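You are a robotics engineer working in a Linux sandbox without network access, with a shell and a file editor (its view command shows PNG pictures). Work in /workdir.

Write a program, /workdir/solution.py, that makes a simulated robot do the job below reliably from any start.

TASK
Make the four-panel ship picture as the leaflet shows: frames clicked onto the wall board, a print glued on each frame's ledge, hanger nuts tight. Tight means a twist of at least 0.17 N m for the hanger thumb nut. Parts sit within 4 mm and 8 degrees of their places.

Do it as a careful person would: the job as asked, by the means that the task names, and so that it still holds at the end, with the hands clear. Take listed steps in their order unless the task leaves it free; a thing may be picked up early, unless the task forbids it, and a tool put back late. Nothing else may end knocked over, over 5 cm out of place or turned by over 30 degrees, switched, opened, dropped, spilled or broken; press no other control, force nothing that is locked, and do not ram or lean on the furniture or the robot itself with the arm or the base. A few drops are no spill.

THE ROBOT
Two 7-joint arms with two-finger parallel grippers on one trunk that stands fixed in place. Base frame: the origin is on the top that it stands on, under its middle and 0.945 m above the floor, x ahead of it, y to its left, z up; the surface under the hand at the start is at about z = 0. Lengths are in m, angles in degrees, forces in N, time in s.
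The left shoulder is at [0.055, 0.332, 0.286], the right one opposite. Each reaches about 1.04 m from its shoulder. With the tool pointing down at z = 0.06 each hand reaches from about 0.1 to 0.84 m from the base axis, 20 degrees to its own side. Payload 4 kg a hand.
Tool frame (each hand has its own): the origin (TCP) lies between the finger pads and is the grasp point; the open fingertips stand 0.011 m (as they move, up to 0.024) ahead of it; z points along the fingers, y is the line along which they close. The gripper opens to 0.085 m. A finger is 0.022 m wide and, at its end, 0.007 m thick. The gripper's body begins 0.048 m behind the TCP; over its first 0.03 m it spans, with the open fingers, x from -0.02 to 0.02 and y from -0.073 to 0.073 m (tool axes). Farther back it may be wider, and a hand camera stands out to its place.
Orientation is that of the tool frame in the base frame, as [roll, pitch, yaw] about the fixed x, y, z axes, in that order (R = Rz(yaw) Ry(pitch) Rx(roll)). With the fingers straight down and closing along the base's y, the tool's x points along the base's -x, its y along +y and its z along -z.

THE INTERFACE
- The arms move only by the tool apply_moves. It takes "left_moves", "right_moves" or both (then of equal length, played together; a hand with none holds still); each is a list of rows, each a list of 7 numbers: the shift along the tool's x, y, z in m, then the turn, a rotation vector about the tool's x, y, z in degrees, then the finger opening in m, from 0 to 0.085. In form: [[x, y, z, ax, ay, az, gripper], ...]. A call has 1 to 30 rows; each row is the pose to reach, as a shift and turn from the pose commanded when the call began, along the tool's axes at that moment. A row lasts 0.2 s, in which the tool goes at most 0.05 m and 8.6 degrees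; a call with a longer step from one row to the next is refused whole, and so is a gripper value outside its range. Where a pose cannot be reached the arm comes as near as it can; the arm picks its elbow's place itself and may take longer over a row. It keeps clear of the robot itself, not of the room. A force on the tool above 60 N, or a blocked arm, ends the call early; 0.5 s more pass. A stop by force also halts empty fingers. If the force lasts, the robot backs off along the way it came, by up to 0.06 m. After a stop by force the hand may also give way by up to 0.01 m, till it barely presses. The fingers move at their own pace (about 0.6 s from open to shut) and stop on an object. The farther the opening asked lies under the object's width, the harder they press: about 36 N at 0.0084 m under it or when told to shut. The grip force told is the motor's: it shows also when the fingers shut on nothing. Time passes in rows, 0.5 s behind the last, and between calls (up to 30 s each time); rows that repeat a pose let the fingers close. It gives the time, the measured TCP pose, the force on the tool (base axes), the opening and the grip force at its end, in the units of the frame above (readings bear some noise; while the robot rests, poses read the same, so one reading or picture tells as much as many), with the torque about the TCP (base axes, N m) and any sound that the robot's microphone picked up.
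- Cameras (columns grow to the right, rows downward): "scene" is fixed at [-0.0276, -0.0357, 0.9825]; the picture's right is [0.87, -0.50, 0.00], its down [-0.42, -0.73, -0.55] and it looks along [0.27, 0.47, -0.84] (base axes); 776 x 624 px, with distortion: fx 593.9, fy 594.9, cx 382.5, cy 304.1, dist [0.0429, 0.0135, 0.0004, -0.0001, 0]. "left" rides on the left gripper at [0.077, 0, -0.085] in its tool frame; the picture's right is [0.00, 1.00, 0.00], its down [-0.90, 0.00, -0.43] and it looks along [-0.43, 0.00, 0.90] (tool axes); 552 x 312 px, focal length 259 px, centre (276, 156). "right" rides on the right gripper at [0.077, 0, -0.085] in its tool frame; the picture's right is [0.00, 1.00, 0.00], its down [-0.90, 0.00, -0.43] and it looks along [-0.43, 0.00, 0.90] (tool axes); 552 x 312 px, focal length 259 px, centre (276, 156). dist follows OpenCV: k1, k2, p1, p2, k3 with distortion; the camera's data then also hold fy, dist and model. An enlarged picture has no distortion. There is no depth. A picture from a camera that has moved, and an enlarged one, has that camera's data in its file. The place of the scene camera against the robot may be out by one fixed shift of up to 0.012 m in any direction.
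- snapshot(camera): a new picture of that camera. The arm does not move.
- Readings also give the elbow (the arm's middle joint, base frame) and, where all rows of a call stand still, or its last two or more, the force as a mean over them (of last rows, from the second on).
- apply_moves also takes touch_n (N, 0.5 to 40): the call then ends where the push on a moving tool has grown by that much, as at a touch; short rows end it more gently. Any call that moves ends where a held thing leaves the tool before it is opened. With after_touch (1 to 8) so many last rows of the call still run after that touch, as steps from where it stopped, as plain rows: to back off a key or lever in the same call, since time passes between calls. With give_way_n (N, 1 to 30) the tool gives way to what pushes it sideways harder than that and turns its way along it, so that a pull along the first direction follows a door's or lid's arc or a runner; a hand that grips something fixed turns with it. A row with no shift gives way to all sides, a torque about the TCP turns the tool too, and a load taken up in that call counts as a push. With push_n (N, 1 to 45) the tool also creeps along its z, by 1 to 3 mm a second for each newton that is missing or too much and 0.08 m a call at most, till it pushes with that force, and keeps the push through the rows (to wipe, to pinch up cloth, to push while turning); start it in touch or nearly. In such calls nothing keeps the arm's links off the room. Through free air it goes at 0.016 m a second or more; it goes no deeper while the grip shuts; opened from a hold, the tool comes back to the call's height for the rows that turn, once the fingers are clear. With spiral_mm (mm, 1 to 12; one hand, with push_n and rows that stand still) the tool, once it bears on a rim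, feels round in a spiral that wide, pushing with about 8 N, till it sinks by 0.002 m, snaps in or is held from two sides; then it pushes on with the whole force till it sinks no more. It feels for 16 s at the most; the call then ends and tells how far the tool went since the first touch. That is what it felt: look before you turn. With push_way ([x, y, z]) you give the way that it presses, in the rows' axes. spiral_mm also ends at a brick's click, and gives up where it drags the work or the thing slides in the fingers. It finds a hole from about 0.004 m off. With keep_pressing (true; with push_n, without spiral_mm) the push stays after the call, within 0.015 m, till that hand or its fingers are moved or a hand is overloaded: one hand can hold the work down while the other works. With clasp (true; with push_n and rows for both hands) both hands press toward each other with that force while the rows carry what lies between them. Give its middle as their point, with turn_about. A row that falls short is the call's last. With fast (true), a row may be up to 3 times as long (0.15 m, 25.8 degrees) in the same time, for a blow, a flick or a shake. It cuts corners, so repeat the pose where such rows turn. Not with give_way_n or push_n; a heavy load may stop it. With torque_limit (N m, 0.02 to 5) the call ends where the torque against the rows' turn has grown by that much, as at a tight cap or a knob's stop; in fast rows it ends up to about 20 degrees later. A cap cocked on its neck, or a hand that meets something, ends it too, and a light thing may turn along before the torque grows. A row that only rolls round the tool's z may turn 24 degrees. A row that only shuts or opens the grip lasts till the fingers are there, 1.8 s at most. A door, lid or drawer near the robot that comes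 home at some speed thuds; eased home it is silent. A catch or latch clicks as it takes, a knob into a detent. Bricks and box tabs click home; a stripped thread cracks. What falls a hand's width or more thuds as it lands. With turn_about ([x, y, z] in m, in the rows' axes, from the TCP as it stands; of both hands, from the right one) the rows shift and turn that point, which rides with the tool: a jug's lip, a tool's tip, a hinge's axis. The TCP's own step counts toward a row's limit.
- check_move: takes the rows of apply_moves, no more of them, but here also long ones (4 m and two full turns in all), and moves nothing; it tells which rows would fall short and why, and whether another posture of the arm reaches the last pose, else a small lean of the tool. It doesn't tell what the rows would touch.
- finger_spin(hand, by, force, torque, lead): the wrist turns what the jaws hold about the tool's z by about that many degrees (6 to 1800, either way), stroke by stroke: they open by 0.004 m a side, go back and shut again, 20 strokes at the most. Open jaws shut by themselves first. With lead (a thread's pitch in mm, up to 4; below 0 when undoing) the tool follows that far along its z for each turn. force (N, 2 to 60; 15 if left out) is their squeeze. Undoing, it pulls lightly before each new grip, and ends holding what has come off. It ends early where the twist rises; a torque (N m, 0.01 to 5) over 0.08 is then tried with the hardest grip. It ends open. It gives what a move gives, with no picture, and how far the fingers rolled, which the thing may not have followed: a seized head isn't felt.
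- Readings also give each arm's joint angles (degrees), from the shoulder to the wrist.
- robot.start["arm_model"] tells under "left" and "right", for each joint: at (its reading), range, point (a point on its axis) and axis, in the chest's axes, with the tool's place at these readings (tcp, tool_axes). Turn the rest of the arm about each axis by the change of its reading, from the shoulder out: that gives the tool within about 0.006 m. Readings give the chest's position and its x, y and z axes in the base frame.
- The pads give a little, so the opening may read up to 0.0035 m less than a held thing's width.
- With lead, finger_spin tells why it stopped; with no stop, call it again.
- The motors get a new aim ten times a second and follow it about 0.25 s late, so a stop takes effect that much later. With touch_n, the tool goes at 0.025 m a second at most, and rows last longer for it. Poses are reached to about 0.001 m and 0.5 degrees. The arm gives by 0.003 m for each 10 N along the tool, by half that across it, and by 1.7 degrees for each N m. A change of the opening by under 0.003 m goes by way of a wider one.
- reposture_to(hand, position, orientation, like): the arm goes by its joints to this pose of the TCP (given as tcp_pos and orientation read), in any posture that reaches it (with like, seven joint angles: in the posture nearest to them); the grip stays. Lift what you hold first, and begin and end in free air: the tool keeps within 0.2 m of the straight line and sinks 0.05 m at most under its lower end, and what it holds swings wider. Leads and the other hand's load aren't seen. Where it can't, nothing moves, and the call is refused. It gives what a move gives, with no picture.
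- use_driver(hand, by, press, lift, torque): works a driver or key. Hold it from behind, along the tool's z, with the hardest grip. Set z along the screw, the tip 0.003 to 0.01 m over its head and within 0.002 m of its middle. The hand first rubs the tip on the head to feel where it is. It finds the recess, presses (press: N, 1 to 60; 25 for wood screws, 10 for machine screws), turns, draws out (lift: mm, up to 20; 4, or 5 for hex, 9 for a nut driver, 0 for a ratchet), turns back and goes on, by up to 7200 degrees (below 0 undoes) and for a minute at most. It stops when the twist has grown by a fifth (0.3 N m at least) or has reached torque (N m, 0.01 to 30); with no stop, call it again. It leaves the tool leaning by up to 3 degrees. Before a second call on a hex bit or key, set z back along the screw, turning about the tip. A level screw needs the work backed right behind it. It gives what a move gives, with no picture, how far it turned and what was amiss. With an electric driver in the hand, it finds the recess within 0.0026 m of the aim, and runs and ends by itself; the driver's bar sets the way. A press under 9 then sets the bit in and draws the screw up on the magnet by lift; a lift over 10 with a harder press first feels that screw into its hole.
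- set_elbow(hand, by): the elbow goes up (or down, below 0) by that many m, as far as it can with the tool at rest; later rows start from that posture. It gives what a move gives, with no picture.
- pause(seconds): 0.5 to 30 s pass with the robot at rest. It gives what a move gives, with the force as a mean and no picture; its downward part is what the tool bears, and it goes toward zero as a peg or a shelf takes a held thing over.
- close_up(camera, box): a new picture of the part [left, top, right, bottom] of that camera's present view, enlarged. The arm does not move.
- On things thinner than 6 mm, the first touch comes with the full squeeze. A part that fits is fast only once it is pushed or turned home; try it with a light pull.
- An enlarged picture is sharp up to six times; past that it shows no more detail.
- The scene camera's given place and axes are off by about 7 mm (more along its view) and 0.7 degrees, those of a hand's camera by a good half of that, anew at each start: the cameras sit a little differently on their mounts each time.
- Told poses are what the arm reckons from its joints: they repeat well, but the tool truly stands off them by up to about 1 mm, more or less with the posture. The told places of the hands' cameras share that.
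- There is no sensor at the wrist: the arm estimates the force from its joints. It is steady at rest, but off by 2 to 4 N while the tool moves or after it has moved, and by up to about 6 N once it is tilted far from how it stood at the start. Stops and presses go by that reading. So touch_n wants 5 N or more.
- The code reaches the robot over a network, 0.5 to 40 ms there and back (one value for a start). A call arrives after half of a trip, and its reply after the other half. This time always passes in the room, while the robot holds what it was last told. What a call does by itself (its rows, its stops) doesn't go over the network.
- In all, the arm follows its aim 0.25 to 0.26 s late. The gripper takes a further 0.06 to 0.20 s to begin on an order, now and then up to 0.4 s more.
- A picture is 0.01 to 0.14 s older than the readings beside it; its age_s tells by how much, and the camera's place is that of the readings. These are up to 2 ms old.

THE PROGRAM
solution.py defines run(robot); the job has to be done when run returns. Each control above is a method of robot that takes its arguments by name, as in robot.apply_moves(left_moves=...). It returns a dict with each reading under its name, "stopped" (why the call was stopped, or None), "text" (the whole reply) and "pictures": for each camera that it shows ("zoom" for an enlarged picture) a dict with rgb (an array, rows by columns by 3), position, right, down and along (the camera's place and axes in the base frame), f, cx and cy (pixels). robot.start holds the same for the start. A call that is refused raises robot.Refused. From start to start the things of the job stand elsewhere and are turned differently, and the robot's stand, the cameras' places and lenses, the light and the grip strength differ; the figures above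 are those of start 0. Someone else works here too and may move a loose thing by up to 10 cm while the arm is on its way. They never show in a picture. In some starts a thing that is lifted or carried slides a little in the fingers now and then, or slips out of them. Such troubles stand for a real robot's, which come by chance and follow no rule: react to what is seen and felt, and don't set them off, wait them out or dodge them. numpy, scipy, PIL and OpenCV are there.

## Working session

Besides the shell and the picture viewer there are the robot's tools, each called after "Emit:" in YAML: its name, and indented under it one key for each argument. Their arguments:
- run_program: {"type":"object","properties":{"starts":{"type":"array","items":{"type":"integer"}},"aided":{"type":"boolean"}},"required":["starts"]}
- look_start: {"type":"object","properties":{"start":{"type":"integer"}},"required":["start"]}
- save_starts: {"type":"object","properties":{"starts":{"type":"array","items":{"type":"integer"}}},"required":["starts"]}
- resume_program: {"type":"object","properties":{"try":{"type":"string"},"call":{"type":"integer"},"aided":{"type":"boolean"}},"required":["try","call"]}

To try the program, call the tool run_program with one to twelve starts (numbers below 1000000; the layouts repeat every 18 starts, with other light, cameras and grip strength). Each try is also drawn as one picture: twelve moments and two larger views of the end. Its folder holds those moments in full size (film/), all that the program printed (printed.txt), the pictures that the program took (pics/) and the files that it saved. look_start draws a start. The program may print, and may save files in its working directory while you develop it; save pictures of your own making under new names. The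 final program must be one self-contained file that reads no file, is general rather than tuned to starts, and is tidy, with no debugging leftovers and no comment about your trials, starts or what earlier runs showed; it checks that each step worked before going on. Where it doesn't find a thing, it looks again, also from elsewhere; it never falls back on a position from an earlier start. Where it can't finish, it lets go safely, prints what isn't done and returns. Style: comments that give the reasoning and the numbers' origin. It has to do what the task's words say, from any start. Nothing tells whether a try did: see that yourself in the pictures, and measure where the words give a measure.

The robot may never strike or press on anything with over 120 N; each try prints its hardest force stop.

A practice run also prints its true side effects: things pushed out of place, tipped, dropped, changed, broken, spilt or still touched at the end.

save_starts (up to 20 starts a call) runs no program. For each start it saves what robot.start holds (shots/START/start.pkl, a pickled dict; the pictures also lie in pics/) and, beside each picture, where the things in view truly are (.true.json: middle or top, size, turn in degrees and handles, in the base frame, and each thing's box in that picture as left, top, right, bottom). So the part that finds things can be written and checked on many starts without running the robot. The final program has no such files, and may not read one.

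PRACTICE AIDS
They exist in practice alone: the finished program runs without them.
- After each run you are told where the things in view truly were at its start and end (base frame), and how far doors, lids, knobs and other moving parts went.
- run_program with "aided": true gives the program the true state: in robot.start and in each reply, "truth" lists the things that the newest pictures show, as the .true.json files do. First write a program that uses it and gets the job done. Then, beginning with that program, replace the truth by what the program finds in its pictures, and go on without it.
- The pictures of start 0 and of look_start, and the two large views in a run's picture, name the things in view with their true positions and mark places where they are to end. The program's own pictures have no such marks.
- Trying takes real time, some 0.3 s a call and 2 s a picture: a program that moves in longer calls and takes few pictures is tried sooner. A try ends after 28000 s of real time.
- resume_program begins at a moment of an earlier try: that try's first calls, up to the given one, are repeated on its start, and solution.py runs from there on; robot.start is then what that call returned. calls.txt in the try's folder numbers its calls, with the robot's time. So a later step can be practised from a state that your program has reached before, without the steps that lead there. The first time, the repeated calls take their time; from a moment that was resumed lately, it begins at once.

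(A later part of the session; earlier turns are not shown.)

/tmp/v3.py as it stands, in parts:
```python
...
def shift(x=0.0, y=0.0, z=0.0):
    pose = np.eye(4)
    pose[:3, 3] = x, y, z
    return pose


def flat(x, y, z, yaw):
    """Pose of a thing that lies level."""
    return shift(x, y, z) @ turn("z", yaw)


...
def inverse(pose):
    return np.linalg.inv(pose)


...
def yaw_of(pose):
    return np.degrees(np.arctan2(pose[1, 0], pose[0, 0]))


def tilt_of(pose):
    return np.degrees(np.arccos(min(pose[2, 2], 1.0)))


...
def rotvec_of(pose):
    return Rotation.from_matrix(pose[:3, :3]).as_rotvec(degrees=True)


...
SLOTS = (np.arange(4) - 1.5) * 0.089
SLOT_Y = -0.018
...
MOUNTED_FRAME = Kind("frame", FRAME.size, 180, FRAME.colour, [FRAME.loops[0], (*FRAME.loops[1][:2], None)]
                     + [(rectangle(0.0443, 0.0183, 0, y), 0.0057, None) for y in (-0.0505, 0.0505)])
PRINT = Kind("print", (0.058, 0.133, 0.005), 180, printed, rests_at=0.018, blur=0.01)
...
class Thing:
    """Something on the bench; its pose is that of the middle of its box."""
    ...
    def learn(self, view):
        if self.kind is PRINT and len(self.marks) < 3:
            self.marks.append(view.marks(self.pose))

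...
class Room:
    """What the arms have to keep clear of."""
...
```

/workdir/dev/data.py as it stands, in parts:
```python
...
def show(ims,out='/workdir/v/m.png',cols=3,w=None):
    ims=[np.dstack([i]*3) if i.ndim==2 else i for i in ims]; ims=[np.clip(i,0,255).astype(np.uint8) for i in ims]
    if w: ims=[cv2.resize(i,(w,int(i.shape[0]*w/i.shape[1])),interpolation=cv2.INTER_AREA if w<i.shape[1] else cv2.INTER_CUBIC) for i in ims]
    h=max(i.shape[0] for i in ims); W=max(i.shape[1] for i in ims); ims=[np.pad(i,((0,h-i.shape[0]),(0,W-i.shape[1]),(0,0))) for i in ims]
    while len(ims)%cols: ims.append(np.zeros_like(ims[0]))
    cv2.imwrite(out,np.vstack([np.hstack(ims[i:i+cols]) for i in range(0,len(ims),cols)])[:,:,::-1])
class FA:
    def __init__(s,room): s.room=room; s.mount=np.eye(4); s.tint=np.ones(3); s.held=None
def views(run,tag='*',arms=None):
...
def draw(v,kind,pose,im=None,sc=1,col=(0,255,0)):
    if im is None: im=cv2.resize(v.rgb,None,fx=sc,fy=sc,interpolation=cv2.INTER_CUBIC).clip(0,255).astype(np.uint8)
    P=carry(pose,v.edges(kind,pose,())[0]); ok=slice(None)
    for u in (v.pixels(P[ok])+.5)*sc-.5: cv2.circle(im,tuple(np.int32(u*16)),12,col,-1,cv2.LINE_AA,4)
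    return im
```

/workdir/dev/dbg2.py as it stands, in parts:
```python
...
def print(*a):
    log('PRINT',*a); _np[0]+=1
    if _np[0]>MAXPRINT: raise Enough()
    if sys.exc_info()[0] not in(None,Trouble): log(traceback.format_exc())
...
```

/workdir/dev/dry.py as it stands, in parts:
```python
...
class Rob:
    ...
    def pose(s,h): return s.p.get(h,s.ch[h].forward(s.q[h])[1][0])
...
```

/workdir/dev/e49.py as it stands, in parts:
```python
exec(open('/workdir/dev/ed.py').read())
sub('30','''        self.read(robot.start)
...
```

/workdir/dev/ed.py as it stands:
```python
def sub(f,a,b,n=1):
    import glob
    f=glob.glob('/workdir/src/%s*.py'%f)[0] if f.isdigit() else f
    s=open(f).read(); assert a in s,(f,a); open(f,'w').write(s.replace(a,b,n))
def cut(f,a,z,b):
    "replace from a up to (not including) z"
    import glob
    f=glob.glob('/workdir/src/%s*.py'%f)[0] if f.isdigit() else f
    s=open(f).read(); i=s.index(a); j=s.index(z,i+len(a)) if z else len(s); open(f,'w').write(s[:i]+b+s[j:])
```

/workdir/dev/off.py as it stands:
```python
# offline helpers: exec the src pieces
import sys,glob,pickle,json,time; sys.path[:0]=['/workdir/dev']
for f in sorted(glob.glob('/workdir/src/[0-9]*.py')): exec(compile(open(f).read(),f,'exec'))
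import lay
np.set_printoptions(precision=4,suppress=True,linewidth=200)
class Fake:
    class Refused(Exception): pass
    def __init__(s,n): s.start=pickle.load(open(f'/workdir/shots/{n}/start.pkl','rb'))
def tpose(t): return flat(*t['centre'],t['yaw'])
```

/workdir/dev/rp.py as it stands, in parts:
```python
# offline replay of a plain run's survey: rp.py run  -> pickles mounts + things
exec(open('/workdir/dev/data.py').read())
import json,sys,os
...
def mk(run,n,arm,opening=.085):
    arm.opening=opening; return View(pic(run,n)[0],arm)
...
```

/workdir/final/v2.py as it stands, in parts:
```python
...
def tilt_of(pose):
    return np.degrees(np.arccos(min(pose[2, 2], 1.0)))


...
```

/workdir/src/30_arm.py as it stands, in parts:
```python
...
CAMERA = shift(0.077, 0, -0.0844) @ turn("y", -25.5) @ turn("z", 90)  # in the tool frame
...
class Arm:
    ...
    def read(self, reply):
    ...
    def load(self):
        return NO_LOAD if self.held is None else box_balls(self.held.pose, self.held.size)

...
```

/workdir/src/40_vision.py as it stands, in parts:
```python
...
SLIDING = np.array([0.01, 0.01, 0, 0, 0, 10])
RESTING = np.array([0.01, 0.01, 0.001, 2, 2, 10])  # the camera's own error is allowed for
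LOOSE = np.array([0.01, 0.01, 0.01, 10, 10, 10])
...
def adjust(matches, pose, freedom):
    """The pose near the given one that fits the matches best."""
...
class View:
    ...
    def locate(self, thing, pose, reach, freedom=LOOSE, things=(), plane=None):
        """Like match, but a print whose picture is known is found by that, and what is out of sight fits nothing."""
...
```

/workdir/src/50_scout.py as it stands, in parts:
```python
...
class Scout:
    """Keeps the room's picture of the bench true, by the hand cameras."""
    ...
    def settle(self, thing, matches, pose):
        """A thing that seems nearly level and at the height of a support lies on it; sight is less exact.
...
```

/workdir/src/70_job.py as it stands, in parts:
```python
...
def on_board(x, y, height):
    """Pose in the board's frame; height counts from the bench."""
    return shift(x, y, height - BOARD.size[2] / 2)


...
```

```bash
cd /workdir && python3 - <<'E'
exec(open('/workdir/dev/ed.py').read())
sub('10','np.arccos(min(pose[2, 2], 1.0))','np.arccos(np.clip(pose[2, 2], -1, 1))')
sub('/workdir/dev/data.py','s.held=None','s.held=None; s.camera=CAMERA')
E
head -11 dev/data.py; OMP_NUM_THREADS=1 timeout 200 python3 dev/rp.py 048_start228 2>&1 | tail -22
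cat > dev/rq4.py <<'E'
exec(open('/workdir/dev/rp.py').read().split("if __name__")[0])
def arms_of(run):
    m,th=pickle.load(open('/workdir/v/%s.pkl'%run,'rb')); A={}
    for h in m: A[h]=FA(None); A[h].mount,A[h].tint=m[h]
    return A,dict(th)
ims=[]; sc=Scout(Room())
for run,h,name,x,ns in(('048_start228','right','bow print',SLOTS[1],(344,349,351,358,365)),):
    A,th=arms_of(run); a=A[h]; v=mk(run,ns[0],a,.07)
    guess=th['board']@on_board(x,SLOT_Y,.025); F=Thing(MOUNTED_FRAME,guess); print('guess',np.round(guess[:3,3]*1e3,1))
    for r in (.004,.008,.012):
        f=v.locate(F,guess,r,RESTING); print(run,'frame',np.round(f.pose[:3,3]*1e3,1),yaw_of(f.pose),tilt_of(f.pose),f.share,f.merit,'tool',np.round(v.tool[:3,3]*1e3,1))
    g=v.locate(F,flat(*f.pose[:2,3],.025,yaw_of(f.pose)),.003,SLIDING); print('   sliding',np.round(g.pose[:3,3]*1e3,1),g.share)
    ims.append(draw(v,MOUNTED_FRAME,f.pose,sc=1.4))
    P=Thing(PRINT,th[name]); ms=[]; print('print',np.round(P.pose[:3,3]*1e3,1))
    for n,r in zip(ns[1:3],(.01,.002)):
        v=mk(run,n,a,.07); m,pose,share,_=v.locate(P,P.pose,r,RESTING); ms+=m; P.pose=sc.settle(P,ms,adjust(ms,pose,LOOSE)); P.learn(v); print('  print',np.round(P.pose[:3,3]*1e3,1),yaw_of(P.pose),share,np.round(v.tool[:3,3]*1e3,1))
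    ims.append(draw(v,PRINT,P.pose,sc=1.4))
    held=inverse(v.tool@shift(z=.03))@P.pose; v=mk(run,ns[3],a,.058)
    fit=v.locate(P,v.tool@held,.003,plane=held[[0,2,1],:3]); d=inverse(v.tool@held)@fit.pose; print('  load',np.round(fit.pose[:3,3]*1e3,1),np.round(d[:3,3]*1e3,1),np.round(rotvec_of(d),1),'tool',np.round(v.tool[:3,3]*1e3,1))
    ims.append(draw(v,PRINT,fit.pose,sc=1.4))
    v=mk(run,ns[4],a,.063); q=flat(*f.pose[:2,3],.0338,yaw_of(fit.pose)); fit=v.locate(P,q,.008); print('  after',np.round(fit.pose[:3,3]*1e3,1),tilt_of(fit.pose),fit.share)
    ims.append(draw(v,PRINT,fit.pose,sc=1.4))
show(ims,cols=2)
E
OMP_NUM_THREADS=1 python3 dev/rq4.py; grep -n "def show" -A6 dev/data.py
```

```text
exec(open('/workdir/dev/off.py').read())
def loadk(f):
    d=pickle.load(open(f,'rb')); d['pic']['rgb']=cv2.imdecode(d['pic'].pop('png'),1); return d
def ks(run,tag='*'): return [loadk(f) for f in sorted(glob.glob(f'/workdir/runs/{run}/k???_{tag}.pkl'))]
RUNS=['024_start29']+['025_start%d'%s for s in(19,24,26,30,32)]
def show(ims,out='/workdir/v/m.png',cols=3,w=None):
    ims=[np.dstack([i]*3) if i.ndim==2 else i for i in ims]; ims=[np.clip(i,0,255).astype(np.uint8) for i in ims]
    if w: ims=[cv2.resize(i,(w,int(i.shape[0]*w/i.shape[1])),interpolation=cv2.INTER_AREA if w<i.shape[1] else cv2.INTER_CUBIC) for i in ims]
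    h=max(i.shape[0] for i in ims); W=max(i.shape[1] for i in ims); ims=[np.pad(i,((0,h-i.shape[0]),(0,W-i.shape[1]),(0,0))) for i in ims]
    while len(ims)%cols: ims.append(np.zeros_like(ims[0]))
    cv2.imwrite(out,np.vstack([np.hstack(ims[i:i+cols]) for i in range(0,len(ims),cols)])[:,:,::-1])
left [-0.5 -1.7 -8.4] [-0.25 -0.04  0.06]
right [-1.5 -2.7 -2.8] [0.05 0.31 0.06]
board [ 0.2135 -0.0885  0.007 ] -84.5
wave print [ 0.2897 -0.5125  0.0205] -89.0
bow print [ 0.2879 -0.4237  0.0205] -89.5
rock print [ 0.4508 -0.4207  0.0205] -89.0
stern print [ 0.4504 -0.5113  0.0205] -89.3
frame [0.4271 0.2187 0.011 ] 97.5
frame [0.1304 0.1719 0.011 ] 82.0
frame [0.4866 0.3592 0.011 ] -0.6
frame [0.2067 0.3595 0.011 ] 100.4
glue bottle [ 0.3669 -0.2209  0.0625] 0.0
hanger [0.3333 0.1355 0.002 ] -91.1
hanger [0.2863 0.2744 0.002 ] 89.9
nut [ 0.47   -0.6013  0.007 ] 4.2
nut [ 0.0517 -0.2567  0.007 ] 23.2
print rest [ 0.2897 -0.5125  0.004 ] -89.0
print rest [ 0.2879 -0.4237  0.004 ] -89.5
print rest [ 0.4508 -0.4207  0.004 ] -89.0
print rest [ 0.4504 -0.5113  0.004 ] -89.3
hanger rest [0.2916 0.1365 0.005 ] 88.3
guess [191.3 -45.9  25. ]
048_start228 frame [190.8 -45.5  25. ] -84.76167179878615 0.16068346074306322 0.8932576773238354 0.6800097215792413 tool [189.5 -45.6 105.7]
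048_start228 frame [190.8 -45.5  25. ] -84.76107669993242 0.15444586066285718 0.8892136112645432 0.6773386962778292 tool [189.5 -45.6 105.7]
048_start228 frame [190.8 -45.5  25. ] -84.76167179878615 0.16068346074306322 0.8932576773238354 0.6800097215792413 tool [189.5 -45.6 105.7]
   sliding [190.8 -45.5  25. ] 0.9020035480045403
print [ 287.9 -423.7   20.5]
  print [ 288.5 -419.    20.5] -89.33602649649805 0.9127636679332218 [ 305.4 -418.7  106.2]
  print [ 288.8 -419.    20.5] -89.37384859242708 1.0 [ 297.4 -419.3   61.4]
  load [187.7 -46.3  93.6] [ 0.6  0.1 -0.1] [ 0.1 -1.   0.3] tool [190.  -46.  105.3]
  after [187.5 -45.3  35.9] 2.1251872715989863 1.0
6:def show(ims,out='/workdir/v/m.png',cols=3,w=None):
7-    ims=[np.dstack([i]*3) if i.ndim==2 else i for i in ims]; ims=[np.clip(i,0,255).astype(np.uint8) for i in ims]
8-    if w: ims=[cv2.resize(i,(w,int(i.shape[0]*w/i.shape[1])),interpolation=cv2.INTER_AREA if w<i.shape[1] else cv2.INTER_CUBIC) for i in ims]
9-    h=max(i.shape[0] for i in ims); W=max(i.shape[1] for i in ims); ims=[np.pad(i,((0,h-i.shape[0]),(0,W-i.shape[1]),(0,0))) for i in ims]
10-    while len(ims)%cols: ims.append(np.zeros_like(ims[0]))
11-    cv2.imwrite(out,np.vstack([np.hstack(ims[i:i+cols]) for i in range(0,len(ims),cols)])[:,:,::-1])
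12-class FA:
```

View /workdir/v/m.png

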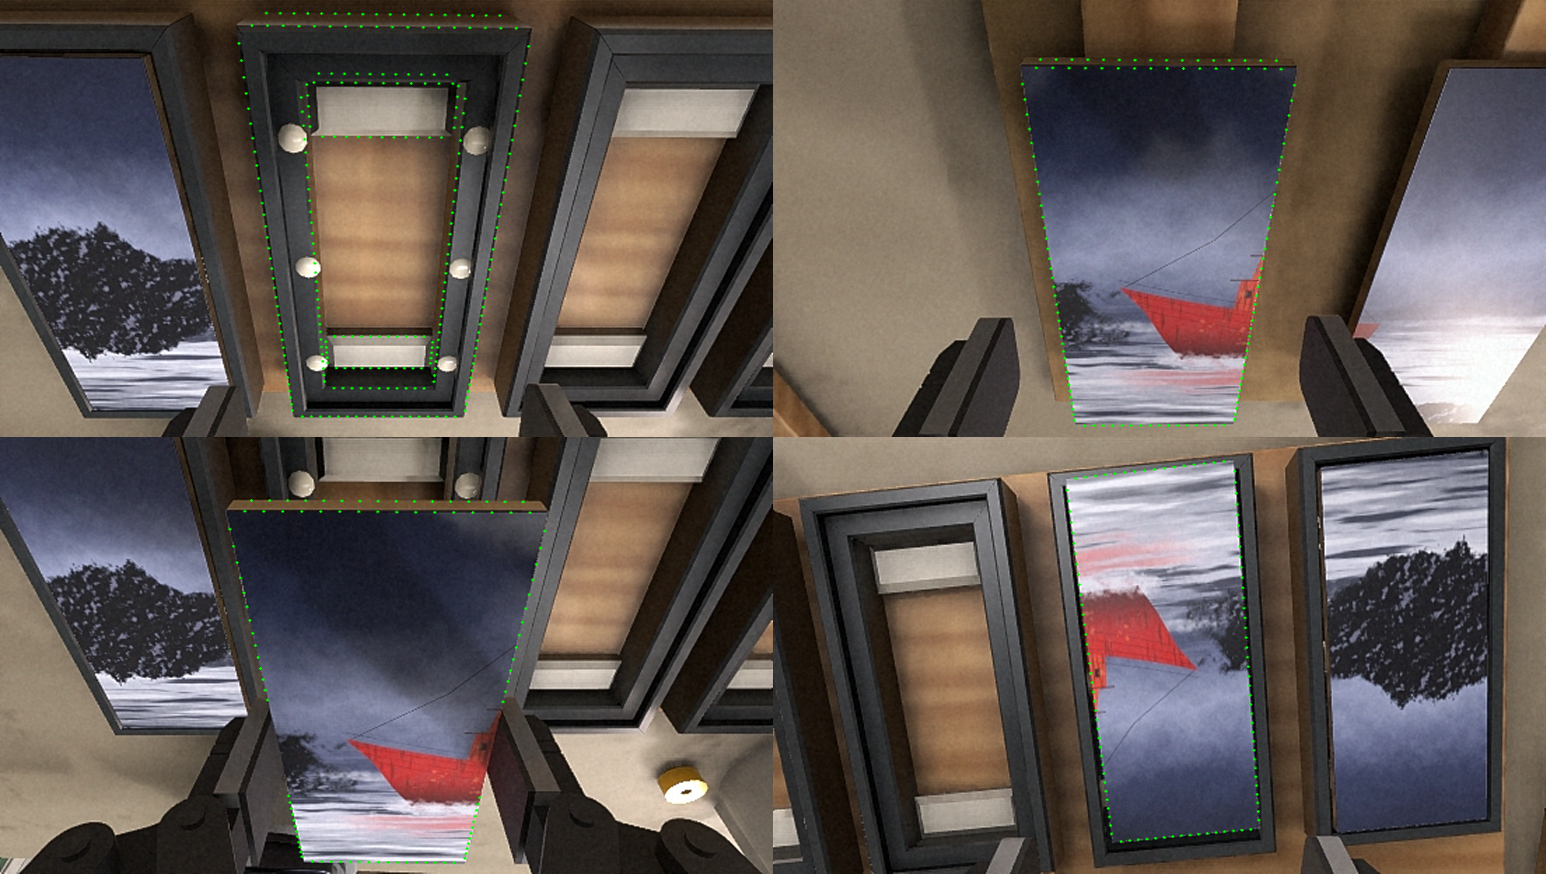

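```bash
cd /workdir && sed -n 340,366p runs/048_start228/calls.txt | tr '\n' ';'; ls runs/048_start228/pics | sed -n '/^34/,/^37/p' | tr '\n' ' '
```

```text
340 716.4 s apply_moves;341 718.1 s apply_moves;342 719.2 s apply_moves;343 721.5 s apply_moves;344 723.6 s apply_moves;345 724.5 s apply_moves;346 725.6 s apply_moves;347 726.8 s reposture_to;348 727.7 s apply_moves;349 729.8 s apply_moves;350 730.9 s apply_moves;351 732.5 s reposture_to;352 733.4 s apply_moves;353 735.9 s apply_moves;354 737.0 s apply_moves;355 739.6 s reposture_to;356 739.6 s close_up;357 741.6 s reposture_to;358 741.6 s close_up;359 743.4 s reposture_to;360 744.3 s apply_moves;361 746.3 s apply_moves;362 747.6 s apply_moves;363 749.6 s apply_moves;364 751.3 s apply_moves;365 752.2 s apply_moves;366 753.7 s apply_moves;340_zoom.json 340_zoom.png 344_zoom.json 344_zoom.png 349_zoom.json 349_zoom.png 351_zoom.json 351_zoom.png 358_zoom.json 358_zoom.png 365_zoom.json 365_zoom.png 375_zoom.json 
```

```bash
cd /workdir && cat src/[0-9]*.py > /tmp/v3.py && awk 'length>120 {print FILENAME": "FNR": "length}' /tmp/v3.py; python3 -m pyflakes /tmp/v3.py 2>&1 | head; cat dev/dry.py | head -40; OMP_NUM_THREADS=1 timeout 300 python3 dev/dry.py "[12]" 2>&1 | tail -8
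```

```text
python3.13: No module named pyflakes
# kinematic dry run of the job, no vision:  dry.py layouts [seed]
exec(open('/workdir/dev/data.py').read())
import os,inspect,traceback,multiprocessing as mp
class Rob:
    class Refused(Exception): pass
    def __init__(s,n):
        s.start=Fake(n).start; s.ch={h:Chain(s.start,h) for h in('left','right')}
        s.q={h:np.array(s.start[h+'_joint angles'],float) for h in s.ch}; s.w={h:.085 for h in s.ch}; s.t=0; s.t0=time.process_time(); s.p={}; s.turned=0; s.tw=0; s.out=[]; s.carries=[]
    def pose(s,h): return s.p.get(h,s.ch[h].forward(s.q[h])[1][0])
    def reply(s,stopped=None):
        r=dict(text='heard: snap',stopped=stopped,time_s=s.t+time.process_time()-s.t0)
        for h in s.ch:
            p=s.pose(h); r.update({h+'_tcp_pos':p[:3,3],h+'_orientation':Rotation.from_matrix(p[:3,:3]).as_euler('xyz',degrees=True),h+'_joint angles':s.q[h],h+'_gripper_width':s.w[h],h+'_grip_force':20*(s.w[h]==.0325),h+'_ft_torque':[0,0,s.tw]})
        return r
    def reposture_to(s,hand,position,orientation,like): s.t+=1.5+np.abs(s.q[hand]-like).max()/25; s.q[hand]=np.array(like); s.p.pop(hand,0); return s.reply()
    def apply_moves(s,**k):
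        h='left' if 'left_moves' in k else 'right'; rows=k[h+'_moves']; p0=s.pose(h); assert len(rows)<=30; prev=np.eye(4)
        for r in rows:
            m=pose_of(r[:3],Rotation.from_rotvec(r[3:6],degrees=True).as_matrix()); d=inverse(prev)@m; prev=m
            assert norm(d[:3,3])<.05 and norm(rotvec_of(d))<8.6,('long row',d)
            q=s.ch[h].solve(p0@m,s.q[h][2],np.sign(s.q[h][5]))
            if not s.ch[h].slack(q)>-.5: s.out.append('  UNREACH %s %s %s'%(h,np.round(q),[f.function for f in inspect.stack()[2:6]]))
            if np.isfinite(q).all(): s.q[h]=q
        s.p[h]=p0@m; s.w[h]=rows[-1][6]; s.t+=.5+.2*len(rows); s.tw=s.tw+1 if s.w[h]==0 else 0; s.w[h]+=.001*(s.tw>8)
        if 'torque_limit' in k:
            s.turned+=norm(rows[-1][3:6])
            if s.turned>2160: s.turned=0; return s.reply('torque')
        return s.reply()
class V:
    def __init__(s,arm): s.tool=arm.pose
    def match(s,kind,pose,*a,**k): return None,pose,1
    def locate(s,thing,pose,*a,**k): return Fit([],pose,1,1)
    def marks(s,p): return 1
    def dabs(s,p): return 6
    def motif(s,pose): return V.name,pose
Arm.picture=lambda s,*a: V(s)
Arm.holds=lambda s,g: True
adjust=lambda m,p,f: p
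def _insp(s,t):
    s.look(t.pose[:3,3],max(.2,1.9*t.kind.radius)); t.doubtful=False; return True
12/0: sim 1371 cpu 57 [149, 192, 145, 201] gluer 
  pick frame at [0.21 0.36] by right cost 33 tilt 0 
  bottle [ 0.368 -0.218] moved [0. 0.]
  turn left cost 17 tilt 0 stroke 150
  pick nut at [ 0.47 -0.6 ] by right cost 29 tilt 12 
  turn left cost 73 tilt 24 stroke 60
```

```bash
cd /workdir && cp -r src src_bak_050 && cat src/[0-9]*.py > final/v3.py && cp final/v3.py solution.py && python3 - <<'E'
import pickle,glob,numpy as np
src=open('/workdir/solution.py').read(); g={}; exec(src,g)
class R: pass
out=[]
for f in sorted(glob.glob('/workdir/shots/*/start.pkl')):
    r=R(); r.start=pickle.load(open(f,'rb')); j=g['Job'](r)
    out+=[round(float(g['gap'](a.camera,g['CAMERA']))*1e3,1) for a in j.arms]+[round(r.start['pictures'][h]['along'][2],2) for h in('left','right')]
print(sorted(set(out)))
E
```

```text
[np.float64(-0.9), 0.0]
```

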